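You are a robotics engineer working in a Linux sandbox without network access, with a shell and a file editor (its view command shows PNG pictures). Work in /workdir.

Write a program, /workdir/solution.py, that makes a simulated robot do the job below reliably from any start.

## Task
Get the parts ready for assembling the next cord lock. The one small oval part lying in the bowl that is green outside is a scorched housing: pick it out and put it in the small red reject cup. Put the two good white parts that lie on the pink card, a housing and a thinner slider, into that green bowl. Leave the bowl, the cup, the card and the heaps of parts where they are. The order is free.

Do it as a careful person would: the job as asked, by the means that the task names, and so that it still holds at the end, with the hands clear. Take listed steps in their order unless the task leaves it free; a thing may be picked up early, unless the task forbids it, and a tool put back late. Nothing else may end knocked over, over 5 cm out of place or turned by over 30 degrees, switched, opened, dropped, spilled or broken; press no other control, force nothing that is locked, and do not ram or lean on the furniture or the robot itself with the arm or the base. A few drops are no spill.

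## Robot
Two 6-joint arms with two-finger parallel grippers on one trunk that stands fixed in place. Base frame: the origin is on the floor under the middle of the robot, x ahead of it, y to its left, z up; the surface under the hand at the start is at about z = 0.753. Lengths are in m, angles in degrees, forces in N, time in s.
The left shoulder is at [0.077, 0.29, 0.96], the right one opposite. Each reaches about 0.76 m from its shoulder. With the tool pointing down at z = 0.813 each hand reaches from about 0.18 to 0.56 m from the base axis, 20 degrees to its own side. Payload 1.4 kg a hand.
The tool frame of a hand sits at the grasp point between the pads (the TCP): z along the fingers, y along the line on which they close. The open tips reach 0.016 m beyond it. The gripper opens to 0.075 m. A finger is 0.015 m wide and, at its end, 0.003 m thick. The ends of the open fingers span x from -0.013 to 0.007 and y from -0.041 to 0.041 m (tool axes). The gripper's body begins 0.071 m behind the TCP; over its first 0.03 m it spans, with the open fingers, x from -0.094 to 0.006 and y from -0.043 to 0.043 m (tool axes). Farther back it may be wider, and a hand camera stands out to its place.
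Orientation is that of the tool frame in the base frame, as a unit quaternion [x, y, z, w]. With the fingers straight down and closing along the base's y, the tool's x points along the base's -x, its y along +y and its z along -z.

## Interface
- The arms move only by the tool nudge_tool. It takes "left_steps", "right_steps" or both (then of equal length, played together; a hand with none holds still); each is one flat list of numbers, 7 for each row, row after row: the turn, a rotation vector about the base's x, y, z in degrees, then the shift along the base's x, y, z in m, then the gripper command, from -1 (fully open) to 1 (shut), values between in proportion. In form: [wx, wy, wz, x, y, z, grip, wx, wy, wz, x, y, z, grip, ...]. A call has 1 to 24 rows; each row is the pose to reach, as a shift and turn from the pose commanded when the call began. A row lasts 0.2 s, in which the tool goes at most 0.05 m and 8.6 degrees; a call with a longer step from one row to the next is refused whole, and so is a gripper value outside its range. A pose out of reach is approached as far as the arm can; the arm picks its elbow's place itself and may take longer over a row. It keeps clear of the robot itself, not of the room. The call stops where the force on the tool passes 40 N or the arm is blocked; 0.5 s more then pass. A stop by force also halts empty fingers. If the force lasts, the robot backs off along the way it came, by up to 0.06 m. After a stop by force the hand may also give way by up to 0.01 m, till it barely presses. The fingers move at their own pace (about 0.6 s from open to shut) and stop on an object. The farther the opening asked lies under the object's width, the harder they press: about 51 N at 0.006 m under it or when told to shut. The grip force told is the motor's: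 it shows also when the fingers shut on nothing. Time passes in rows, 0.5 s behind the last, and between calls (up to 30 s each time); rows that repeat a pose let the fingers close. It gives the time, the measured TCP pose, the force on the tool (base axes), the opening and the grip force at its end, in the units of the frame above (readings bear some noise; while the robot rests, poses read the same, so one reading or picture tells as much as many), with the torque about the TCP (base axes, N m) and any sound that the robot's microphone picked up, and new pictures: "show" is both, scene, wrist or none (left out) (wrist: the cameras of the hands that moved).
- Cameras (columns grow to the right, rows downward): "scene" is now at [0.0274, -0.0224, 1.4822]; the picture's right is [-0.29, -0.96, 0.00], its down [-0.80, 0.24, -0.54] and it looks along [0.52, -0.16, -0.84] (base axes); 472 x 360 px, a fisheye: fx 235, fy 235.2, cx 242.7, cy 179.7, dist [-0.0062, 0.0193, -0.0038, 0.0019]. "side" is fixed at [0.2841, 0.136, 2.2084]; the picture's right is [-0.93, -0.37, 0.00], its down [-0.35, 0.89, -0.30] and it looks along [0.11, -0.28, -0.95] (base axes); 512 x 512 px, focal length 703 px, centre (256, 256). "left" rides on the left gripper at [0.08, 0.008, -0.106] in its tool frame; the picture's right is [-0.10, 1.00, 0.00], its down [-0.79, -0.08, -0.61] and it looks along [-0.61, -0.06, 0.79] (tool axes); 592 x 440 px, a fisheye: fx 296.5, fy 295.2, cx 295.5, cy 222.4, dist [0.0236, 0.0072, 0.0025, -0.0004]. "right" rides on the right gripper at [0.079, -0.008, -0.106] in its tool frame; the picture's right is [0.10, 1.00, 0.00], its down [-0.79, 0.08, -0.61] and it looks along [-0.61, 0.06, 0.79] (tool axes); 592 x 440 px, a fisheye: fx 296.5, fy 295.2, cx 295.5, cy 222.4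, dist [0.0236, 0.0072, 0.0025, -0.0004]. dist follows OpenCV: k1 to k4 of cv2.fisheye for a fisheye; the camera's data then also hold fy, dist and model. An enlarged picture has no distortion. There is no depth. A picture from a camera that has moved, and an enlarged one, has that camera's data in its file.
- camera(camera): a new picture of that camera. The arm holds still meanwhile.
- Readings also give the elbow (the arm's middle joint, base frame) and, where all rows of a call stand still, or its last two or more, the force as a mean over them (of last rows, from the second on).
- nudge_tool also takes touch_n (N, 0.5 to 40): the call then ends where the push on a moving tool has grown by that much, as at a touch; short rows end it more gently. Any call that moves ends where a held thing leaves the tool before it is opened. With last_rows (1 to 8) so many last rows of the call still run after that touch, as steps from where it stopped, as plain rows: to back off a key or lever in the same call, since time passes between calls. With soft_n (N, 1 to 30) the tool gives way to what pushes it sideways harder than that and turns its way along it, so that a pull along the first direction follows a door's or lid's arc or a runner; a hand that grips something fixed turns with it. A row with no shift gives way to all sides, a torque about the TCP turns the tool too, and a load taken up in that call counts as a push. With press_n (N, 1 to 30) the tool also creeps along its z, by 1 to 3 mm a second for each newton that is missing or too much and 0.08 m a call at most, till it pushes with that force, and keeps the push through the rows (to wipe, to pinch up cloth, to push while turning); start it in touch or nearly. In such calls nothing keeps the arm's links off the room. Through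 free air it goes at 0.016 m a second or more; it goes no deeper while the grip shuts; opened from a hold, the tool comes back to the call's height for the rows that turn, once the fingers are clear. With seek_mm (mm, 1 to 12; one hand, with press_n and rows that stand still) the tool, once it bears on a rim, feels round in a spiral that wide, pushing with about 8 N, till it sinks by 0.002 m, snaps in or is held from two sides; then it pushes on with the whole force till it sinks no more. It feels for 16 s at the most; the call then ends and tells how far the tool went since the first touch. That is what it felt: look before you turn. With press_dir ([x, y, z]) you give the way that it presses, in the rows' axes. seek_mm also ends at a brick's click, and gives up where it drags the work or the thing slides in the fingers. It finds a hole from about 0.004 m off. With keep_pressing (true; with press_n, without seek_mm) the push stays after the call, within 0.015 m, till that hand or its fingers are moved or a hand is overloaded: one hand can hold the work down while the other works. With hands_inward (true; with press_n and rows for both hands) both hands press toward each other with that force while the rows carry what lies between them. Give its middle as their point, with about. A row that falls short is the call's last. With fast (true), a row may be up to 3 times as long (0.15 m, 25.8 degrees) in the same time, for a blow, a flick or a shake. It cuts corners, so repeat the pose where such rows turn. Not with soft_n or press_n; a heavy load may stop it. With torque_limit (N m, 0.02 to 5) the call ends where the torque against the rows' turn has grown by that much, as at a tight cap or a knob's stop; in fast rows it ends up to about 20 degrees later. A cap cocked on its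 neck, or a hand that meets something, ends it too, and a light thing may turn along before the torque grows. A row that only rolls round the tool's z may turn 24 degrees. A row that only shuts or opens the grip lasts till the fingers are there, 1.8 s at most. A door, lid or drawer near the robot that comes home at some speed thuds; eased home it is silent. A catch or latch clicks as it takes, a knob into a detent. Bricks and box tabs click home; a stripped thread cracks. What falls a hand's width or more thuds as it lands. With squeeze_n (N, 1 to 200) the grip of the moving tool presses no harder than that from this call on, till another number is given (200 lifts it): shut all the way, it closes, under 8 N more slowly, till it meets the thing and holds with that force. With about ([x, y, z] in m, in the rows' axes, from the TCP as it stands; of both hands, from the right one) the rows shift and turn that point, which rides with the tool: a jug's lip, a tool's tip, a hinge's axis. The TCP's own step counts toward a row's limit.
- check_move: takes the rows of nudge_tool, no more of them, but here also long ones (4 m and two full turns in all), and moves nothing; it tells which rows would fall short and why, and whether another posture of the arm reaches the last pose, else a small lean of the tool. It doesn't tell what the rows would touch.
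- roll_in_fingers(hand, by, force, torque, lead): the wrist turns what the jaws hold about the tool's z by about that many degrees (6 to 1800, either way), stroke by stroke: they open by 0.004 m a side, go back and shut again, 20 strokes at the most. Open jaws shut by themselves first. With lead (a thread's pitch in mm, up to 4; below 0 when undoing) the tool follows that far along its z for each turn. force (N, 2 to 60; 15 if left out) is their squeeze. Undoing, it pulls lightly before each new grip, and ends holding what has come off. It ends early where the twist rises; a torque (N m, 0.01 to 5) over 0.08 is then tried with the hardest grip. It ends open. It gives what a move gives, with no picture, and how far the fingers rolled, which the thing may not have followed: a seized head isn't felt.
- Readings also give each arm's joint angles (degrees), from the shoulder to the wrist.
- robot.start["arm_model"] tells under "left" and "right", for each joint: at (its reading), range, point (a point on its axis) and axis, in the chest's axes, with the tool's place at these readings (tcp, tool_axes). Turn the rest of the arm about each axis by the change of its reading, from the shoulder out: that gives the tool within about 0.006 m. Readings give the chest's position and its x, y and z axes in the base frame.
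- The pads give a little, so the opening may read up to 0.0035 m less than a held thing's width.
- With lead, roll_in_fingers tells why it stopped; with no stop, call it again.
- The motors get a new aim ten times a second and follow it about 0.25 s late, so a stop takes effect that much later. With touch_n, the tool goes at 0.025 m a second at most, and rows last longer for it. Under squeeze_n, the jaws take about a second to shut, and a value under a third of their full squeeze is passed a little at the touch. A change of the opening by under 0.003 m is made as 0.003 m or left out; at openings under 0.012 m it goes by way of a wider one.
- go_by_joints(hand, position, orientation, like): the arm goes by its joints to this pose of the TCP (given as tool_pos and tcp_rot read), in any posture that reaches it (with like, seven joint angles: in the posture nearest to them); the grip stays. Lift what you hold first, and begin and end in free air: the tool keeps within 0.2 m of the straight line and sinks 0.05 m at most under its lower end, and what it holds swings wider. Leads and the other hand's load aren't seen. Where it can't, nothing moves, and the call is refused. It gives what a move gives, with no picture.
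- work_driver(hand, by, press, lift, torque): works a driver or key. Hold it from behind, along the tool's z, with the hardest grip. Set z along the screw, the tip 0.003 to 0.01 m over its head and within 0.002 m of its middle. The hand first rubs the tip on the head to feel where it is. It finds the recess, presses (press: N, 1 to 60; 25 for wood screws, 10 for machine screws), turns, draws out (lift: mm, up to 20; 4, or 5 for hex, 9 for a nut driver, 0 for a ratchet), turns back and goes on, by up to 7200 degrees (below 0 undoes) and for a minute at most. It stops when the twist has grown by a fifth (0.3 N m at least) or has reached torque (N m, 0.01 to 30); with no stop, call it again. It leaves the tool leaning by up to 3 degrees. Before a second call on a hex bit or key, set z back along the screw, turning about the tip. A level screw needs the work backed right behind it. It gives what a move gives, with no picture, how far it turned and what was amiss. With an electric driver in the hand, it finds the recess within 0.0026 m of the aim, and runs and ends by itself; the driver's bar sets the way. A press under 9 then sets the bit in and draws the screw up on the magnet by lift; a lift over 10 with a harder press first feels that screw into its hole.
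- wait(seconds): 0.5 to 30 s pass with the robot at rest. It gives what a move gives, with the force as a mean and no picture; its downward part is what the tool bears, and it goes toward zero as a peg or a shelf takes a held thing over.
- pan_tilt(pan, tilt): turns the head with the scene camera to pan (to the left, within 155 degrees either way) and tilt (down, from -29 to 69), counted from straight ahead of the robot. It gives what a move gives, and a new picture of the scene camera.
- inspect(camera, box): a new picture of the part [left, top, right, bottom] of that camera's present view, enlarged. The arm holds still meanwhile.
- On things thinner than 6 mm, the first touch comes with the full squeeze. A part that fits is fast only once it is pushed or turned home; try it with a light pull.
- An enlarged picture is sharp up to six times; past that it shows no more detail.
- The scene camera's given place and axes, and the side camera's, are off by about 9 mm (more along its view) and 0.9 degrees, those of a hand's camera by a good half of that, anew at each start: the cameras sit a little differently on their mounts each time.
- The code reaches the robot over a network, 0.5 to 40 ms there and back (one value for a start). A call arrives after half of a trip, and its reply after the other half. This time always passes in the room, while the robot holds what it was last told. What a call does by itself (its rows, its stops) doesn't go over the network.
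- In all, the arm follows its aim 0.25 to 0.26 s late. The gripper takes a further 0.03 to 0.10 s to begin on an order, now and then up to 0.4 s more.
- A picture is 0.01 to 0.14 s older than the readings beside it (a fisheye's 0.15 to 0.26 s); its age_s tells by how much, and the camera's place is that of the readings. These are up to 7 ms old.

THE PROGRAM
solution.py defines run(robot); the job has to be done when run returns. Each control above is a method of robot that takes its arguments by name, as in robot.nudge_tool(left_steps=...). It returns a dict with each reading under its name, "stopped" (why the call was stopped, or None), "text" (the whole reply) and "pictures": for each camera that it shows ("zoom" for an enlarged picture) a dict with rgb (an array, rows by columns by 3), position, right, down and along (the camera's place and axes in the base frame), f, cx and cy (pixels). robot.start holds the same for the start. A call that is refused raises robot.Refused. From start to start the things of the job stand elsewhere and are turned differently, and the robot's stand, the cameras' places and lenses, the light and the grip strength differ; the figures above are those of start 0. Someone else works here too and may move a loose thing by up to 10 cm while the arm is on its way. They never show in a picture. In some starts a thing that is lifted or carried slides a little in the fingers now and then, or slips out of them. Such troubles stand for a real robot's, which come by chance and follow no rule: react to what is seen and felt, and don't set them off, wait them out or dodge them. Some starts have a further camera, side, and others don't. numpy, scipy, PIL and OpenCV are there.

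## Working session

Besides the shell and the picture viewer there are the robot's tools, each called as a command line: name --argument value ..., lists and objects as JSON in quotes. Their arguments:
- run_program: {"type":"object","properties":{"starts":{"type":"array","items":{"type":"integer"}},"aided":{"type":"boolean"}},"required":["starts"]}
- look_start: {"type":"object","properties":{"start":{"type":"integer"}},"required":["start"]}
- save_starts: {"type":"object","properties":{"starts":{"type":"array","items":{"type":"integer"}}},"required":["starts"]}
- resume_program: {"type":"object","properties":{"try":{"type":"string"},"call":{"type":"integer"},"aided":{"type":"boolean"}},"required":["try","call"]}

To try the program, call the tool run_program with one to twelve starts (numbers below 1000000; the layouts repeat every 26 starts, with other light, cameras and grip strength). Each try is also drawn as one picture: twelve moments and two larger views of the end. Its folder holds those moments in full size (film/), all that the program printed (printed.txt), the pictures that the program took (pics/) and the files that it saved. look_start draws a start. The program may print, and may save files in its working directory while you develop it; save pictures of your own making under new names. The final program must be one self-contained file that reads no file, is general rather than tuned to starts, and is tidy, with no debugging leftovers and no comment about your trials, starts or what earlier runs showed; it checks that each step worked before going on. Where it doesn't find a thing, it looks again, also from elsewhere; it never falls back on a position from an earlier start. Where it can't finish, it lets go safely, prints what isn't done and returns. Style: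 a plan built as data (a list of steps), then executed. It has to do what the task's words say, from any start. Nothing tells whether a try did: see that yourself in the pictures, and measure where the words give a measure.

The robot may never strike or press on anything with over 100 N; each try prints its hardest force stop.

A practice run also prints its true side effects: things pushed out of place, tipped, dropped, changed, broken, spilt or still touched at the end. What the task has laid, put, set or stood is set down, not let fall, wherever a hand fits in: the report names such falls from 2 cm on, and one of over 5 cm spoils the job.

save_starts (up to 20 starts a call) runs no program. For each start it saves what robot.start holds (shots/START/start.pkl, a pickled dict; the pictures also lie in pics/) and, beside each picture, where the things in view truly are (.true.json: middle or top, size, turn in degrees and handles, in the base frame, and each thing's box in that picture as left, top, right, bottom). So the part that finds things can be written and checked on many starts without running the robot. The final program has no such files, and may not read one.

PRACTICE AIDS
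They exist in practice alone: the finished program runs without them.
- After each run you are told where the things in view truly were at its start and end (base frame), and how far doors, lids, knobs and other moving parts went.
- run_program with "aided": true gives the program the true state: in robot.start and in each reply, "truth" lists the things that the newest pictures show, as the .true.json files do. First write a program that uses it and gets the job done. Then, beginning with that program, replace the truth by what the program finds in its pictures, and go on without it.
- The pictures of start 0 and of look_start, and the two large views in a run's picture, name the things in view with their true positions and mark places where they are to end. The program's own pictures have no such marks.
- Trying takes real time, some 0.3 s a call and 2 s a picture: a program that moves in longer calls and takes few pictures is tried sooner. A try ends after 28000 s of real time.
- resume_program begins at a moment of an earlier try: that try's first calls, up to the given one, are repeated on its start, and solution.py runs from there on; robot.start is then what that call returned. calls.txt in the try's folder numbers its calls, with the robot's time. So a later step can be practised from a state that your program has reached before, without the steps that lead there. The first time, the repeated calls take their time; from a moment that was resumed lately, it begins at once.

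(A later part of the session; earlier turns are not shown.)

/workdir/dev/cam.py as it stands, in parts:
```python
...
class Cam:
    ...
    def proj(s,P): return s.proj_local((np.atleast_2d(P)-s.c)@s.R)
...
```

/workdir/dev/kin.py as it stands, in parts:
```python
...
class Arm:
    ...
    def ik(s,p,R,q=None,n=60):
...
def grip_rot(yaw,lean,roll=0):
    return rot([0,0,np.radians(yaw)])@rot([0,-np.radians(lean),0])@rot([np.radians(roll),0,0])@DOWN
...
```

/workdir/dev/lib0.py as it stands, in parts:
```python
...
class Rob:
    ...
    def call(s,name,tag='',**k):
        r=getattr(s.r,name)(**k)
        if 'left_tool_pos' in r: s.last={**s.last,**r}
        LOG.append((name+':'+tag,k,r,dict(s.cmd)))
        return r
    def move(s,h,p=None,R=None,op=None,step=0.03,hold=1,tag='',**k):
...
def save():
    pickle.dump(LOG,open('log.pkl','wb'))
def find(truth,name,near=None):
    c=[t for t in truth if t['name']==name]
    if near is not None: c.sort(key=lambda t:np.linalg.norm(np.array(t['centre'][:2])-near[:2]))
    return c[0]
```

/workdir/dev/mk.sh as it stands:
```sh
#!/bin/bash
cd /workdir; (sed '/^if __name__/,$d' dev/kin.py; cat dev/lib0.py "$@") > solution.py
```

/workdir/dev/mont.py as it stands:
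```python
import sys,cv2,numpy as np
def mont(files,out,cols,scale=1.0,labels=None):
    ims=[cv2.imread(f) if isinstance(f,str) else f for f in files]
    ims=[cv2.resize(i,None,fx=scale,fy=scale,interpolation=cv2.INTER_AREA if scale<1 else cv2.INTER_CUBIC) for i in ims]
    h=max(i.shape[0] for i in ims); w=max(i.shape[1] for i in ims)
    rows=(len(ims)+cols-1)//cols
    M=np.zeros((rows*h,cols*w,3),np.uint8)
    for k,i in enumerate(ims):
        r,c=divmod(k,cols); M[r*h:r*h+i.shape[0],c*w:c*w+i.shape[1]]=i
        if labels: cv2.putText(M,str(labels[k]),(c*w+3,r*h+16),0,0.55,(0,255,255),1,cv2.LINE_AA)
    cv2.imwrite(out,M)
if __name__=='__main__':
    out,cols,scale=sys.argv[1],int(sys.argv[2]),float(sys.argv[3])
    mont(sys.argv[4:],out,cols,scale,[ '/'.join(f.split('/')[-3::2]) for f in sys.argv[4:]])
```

View /workdir/dev/m1.png

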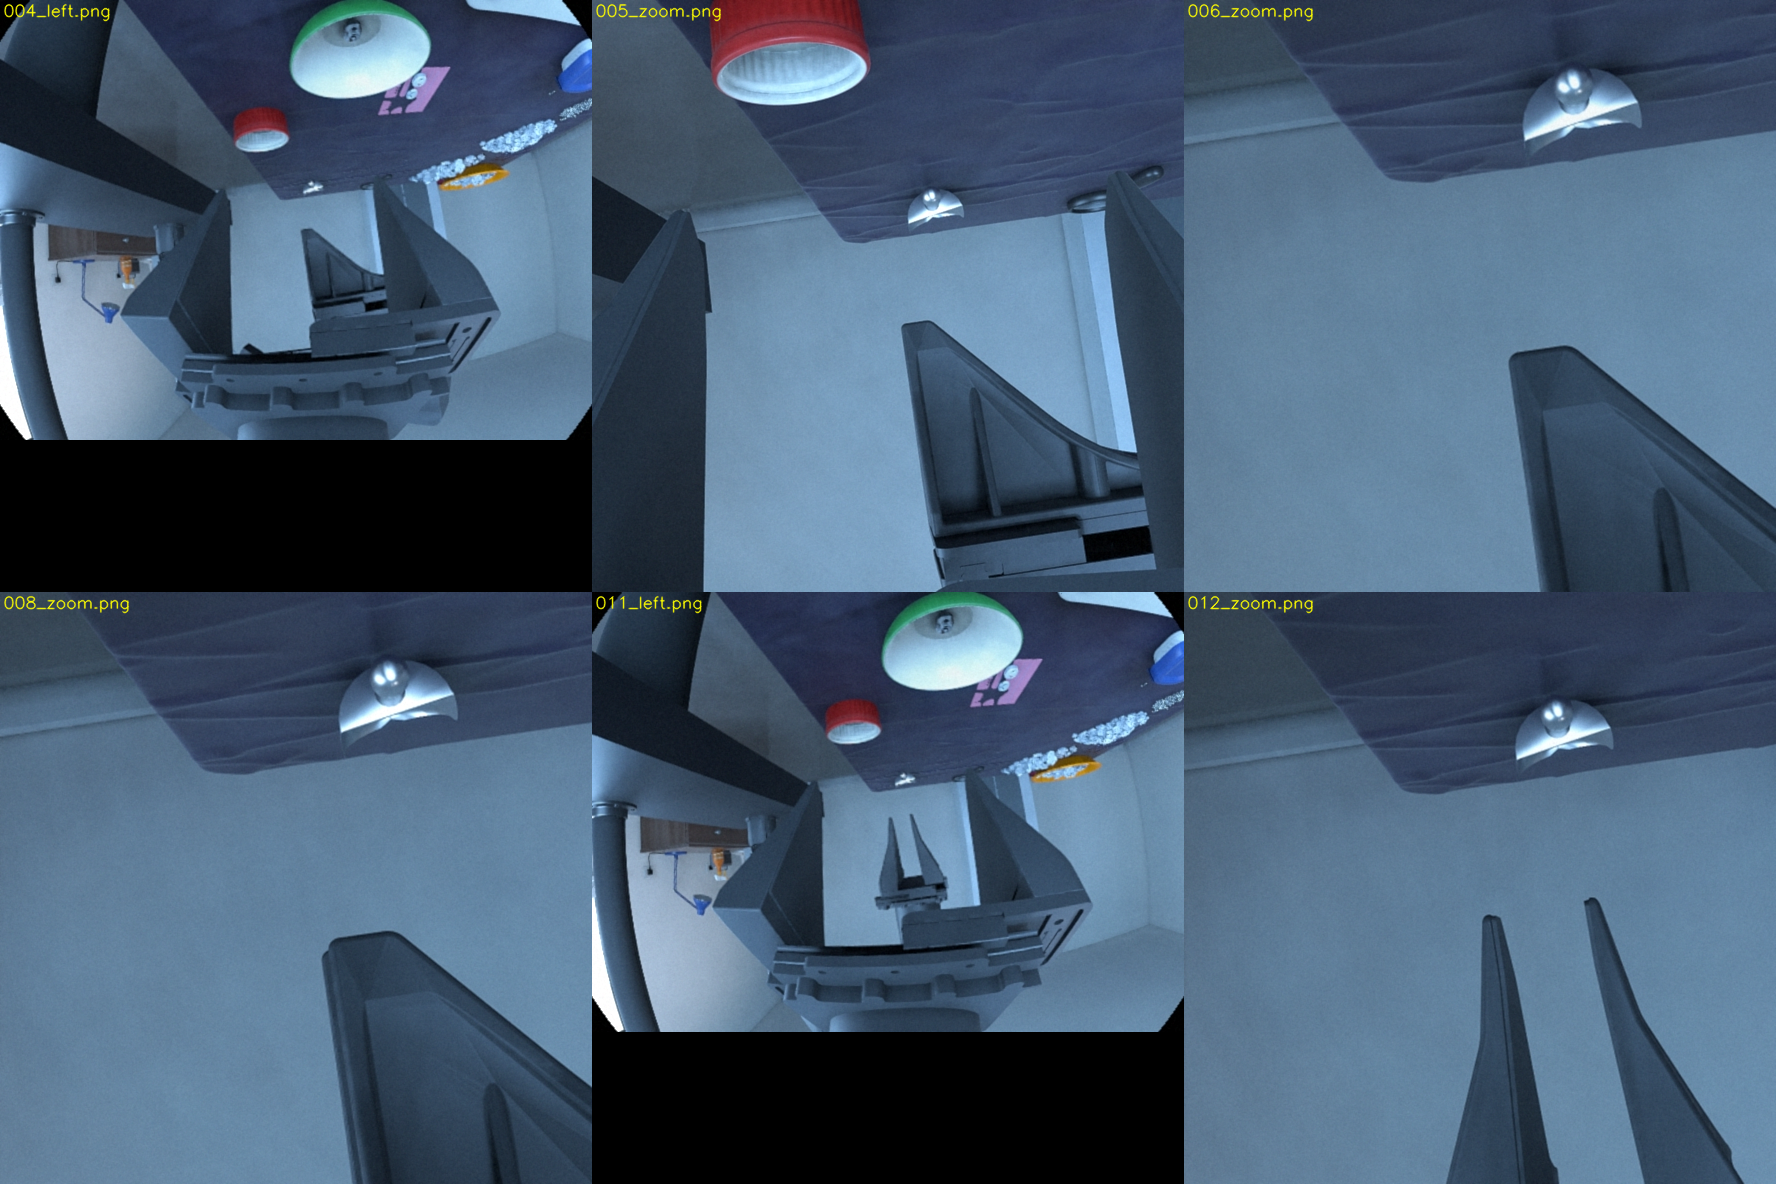

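```bash
cd /workdir; cat > dev/cols.py <<'E'
import sys,pickle,json,glob,os; sys.path.insert(0,'dev')
from cam import *; from mont import mont
np.set_printoptions(precision=2,suppress=True,linewidth=200)
ims=[];lab=[]
for s in range(40):
    st=pickle.load(open(f'shots/{s}/start.pkl','rb'))
    T={}
    for f in glob.glob(f'shots/{s}/pics/*.true.json'):
        for t in json.load(open(f))['things']: T[t['name']]=t
    b=np.array(T['weighing bowl']['centre'])
    c=Cam(st['pictures']['scene'])
    u,v=c.proj(b+[0,-0.09,0])[0].astype(int)
    im=cv2.copyMakeBorder(c.rgb[...,::-1],100,100,100,100,0)
    ims.append(cv2.resize(im[v+100-45:v+100+55,u+100-60:u+100+60],None,fx=2,fy=2,interpolation=cv2.INTER_CUBIC)); lab.append(s)
mont(ims,'dev/m1.png',8,1,lab)
E
python3 dev/cols.py; python3 dev/mont.py dev/m2.png 8 0.4 $(for s in $(seq 0 39); do echo shots/$s/pics/000_right.png; done)
```

```text
(no output)
```

View /workdir/dev/m1.png

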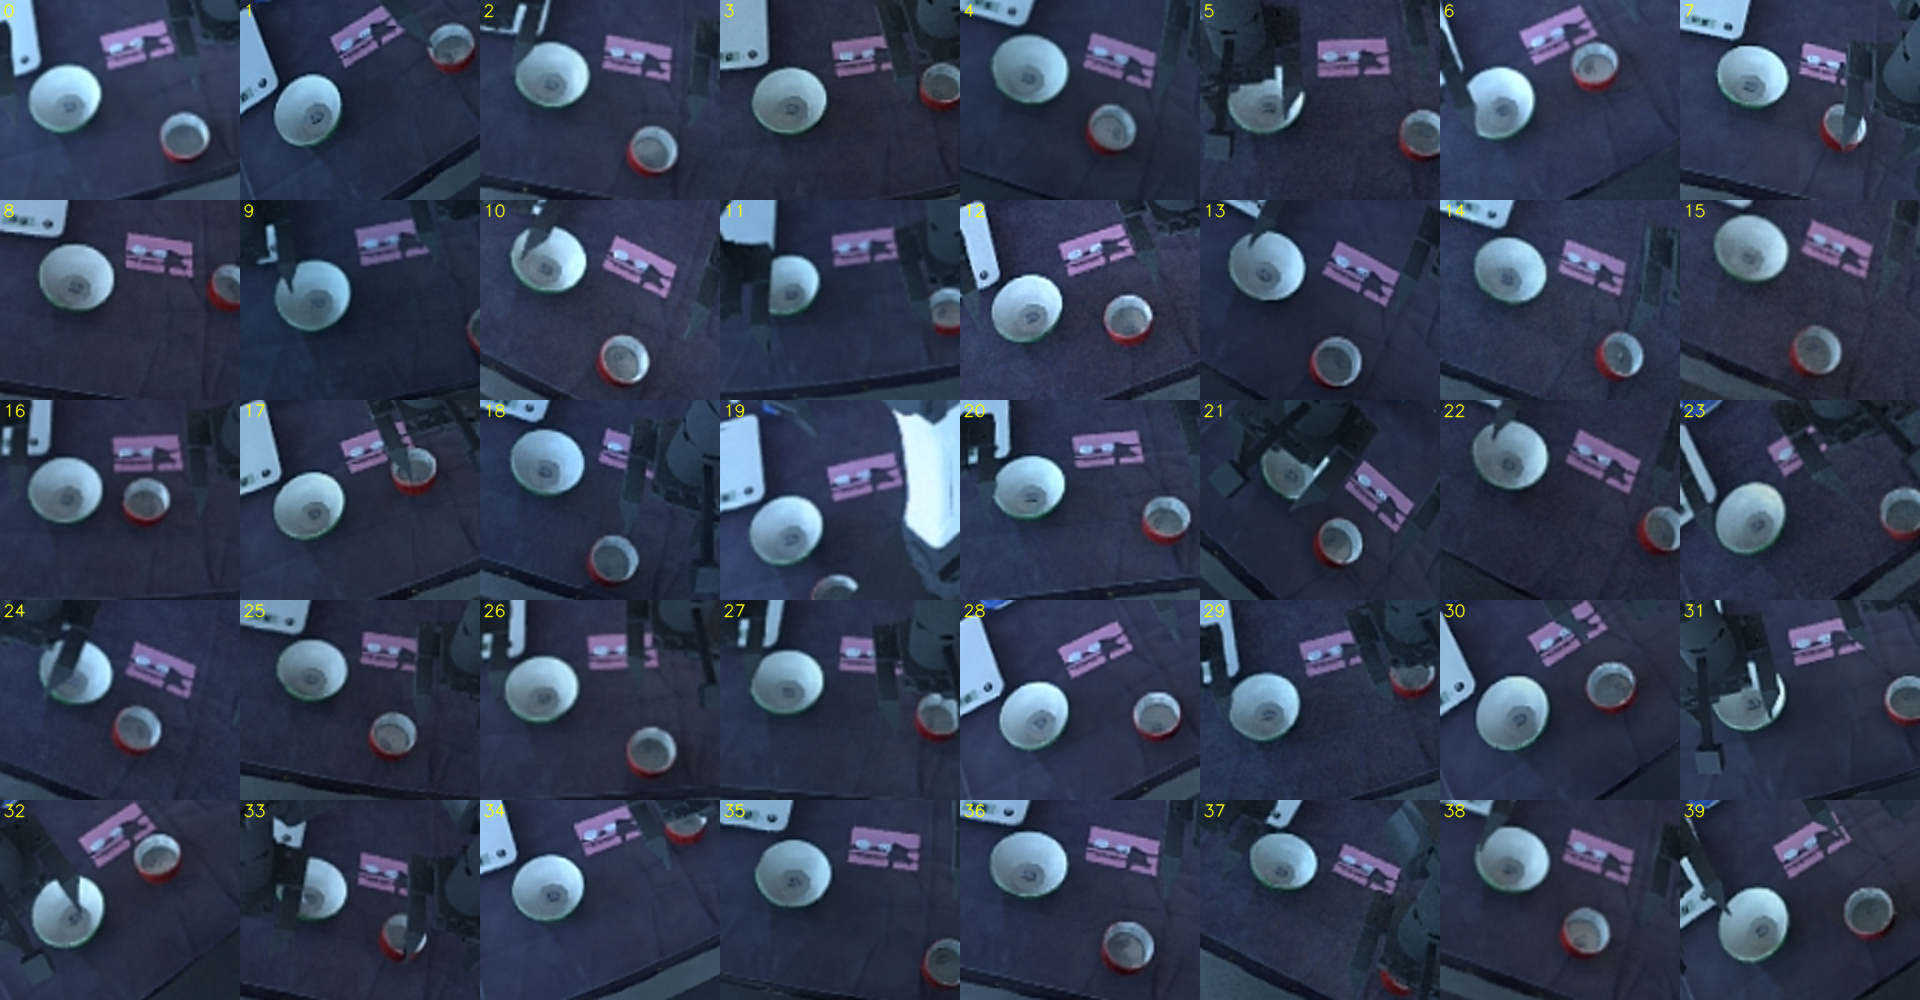

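View /workdir/dev/m2.png

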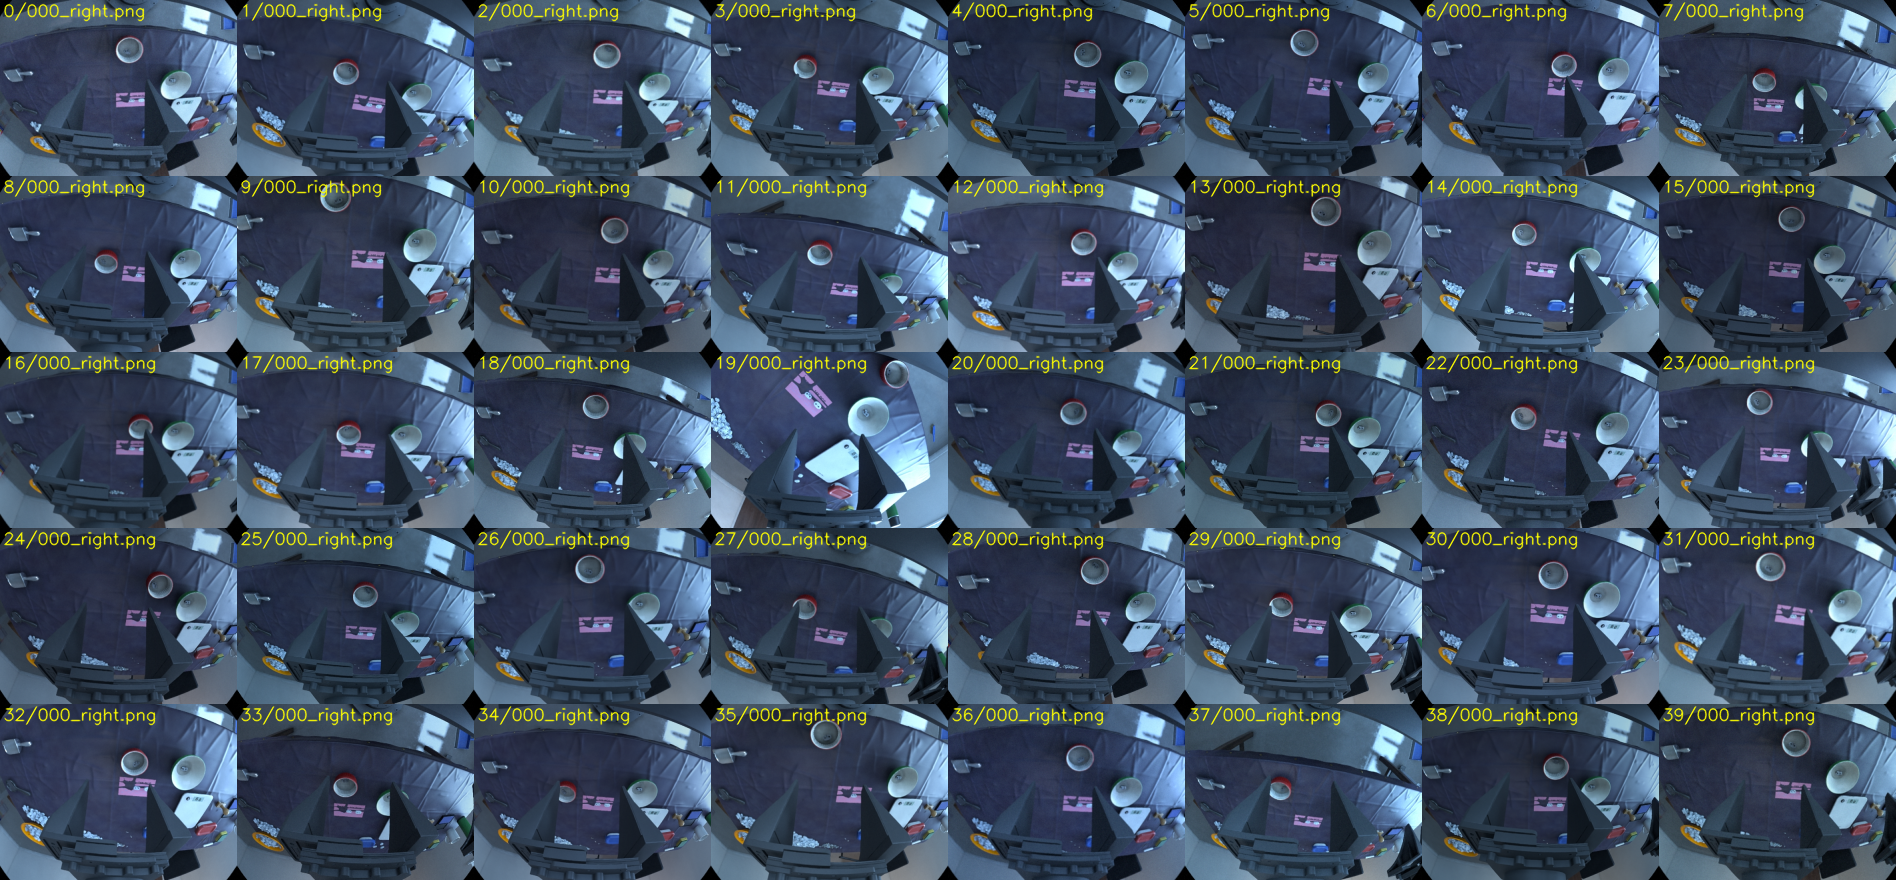

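```bash
cd /workdir; cat > dev/e3.py <<'E'
def run(robot):
    try: go(robot)
    finally: save()
def go(robot):
    r=Rob(robot); T=robot.start['truth']
    bowl=np.array(find(T,'weighing bowl')['centre']); cup=np.array(find(T,'reject cup')['centre']); sl=np.array(find(T,'cord lock slider')['centre'])
    r.move('left',[0.25,0.42,1.03],op=0.035,step=0.045); r.move('right',[0.25,-0.42,1.03],op=0.035,step=0.045)
    r.call('pan_tilt',pan=0,tilt=62)
    r.call('inspect','survey',camera='scene',box=[136,100,346,260])
    for h in ('right','left'):
        a=Arm(robot.start,h); sh=a.pt[0]
        sg=1 if h=='right' else -1
        q=a.at
        for name,p,dz,opts in [('card',sl+[0,0.02,0],0.12,[(0,5),(0,20),(-25,5),(35,5),(60,5)]),('card',sl+[0,0.02,0],0.06,[(0,5),(0,15)]),('bowl',bowl,0.10,[(0,5),(45,5),(-30,5)]),('bowl',bowl,0.06,[(0,5)]),('cup',cup,0.10,[(0,5),(-40,10),(40,10)])]:
            for dy,extra in opts:
                t=p+[0,0,dz]; az=np.degrees(np.arctan2(*(t-sh)[1::-1]))
                yaw=az+sg*dy
                for lean in range(0,41,5):
                    if a.ik(t,grip_rot(yaw,lean),q) is not None: break
                else: continue
                if lean+extra>42: continue
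                R=grip_rot(yaw,lean+extra)
                if np.linalg.norm(r.cmd[h][0][:2]-t[:2])>0.03 and r.cmd[h][0][2]<0.87: r.move(h,r.cmd[h][0]-[0.01,0,-0.05])
                r.move(h,t,R,hold=2,show='wrist',tag=name,step=0.04)
        r.move(h,r.cmd[h][0]+[0,0,0.06])
        r.move(h,[0.25,-sg*0.42,1.03],grip_rot(0,0),step=0.045)
E
dev/mk.sh dev/e3.py
```

```text
(no output)
```

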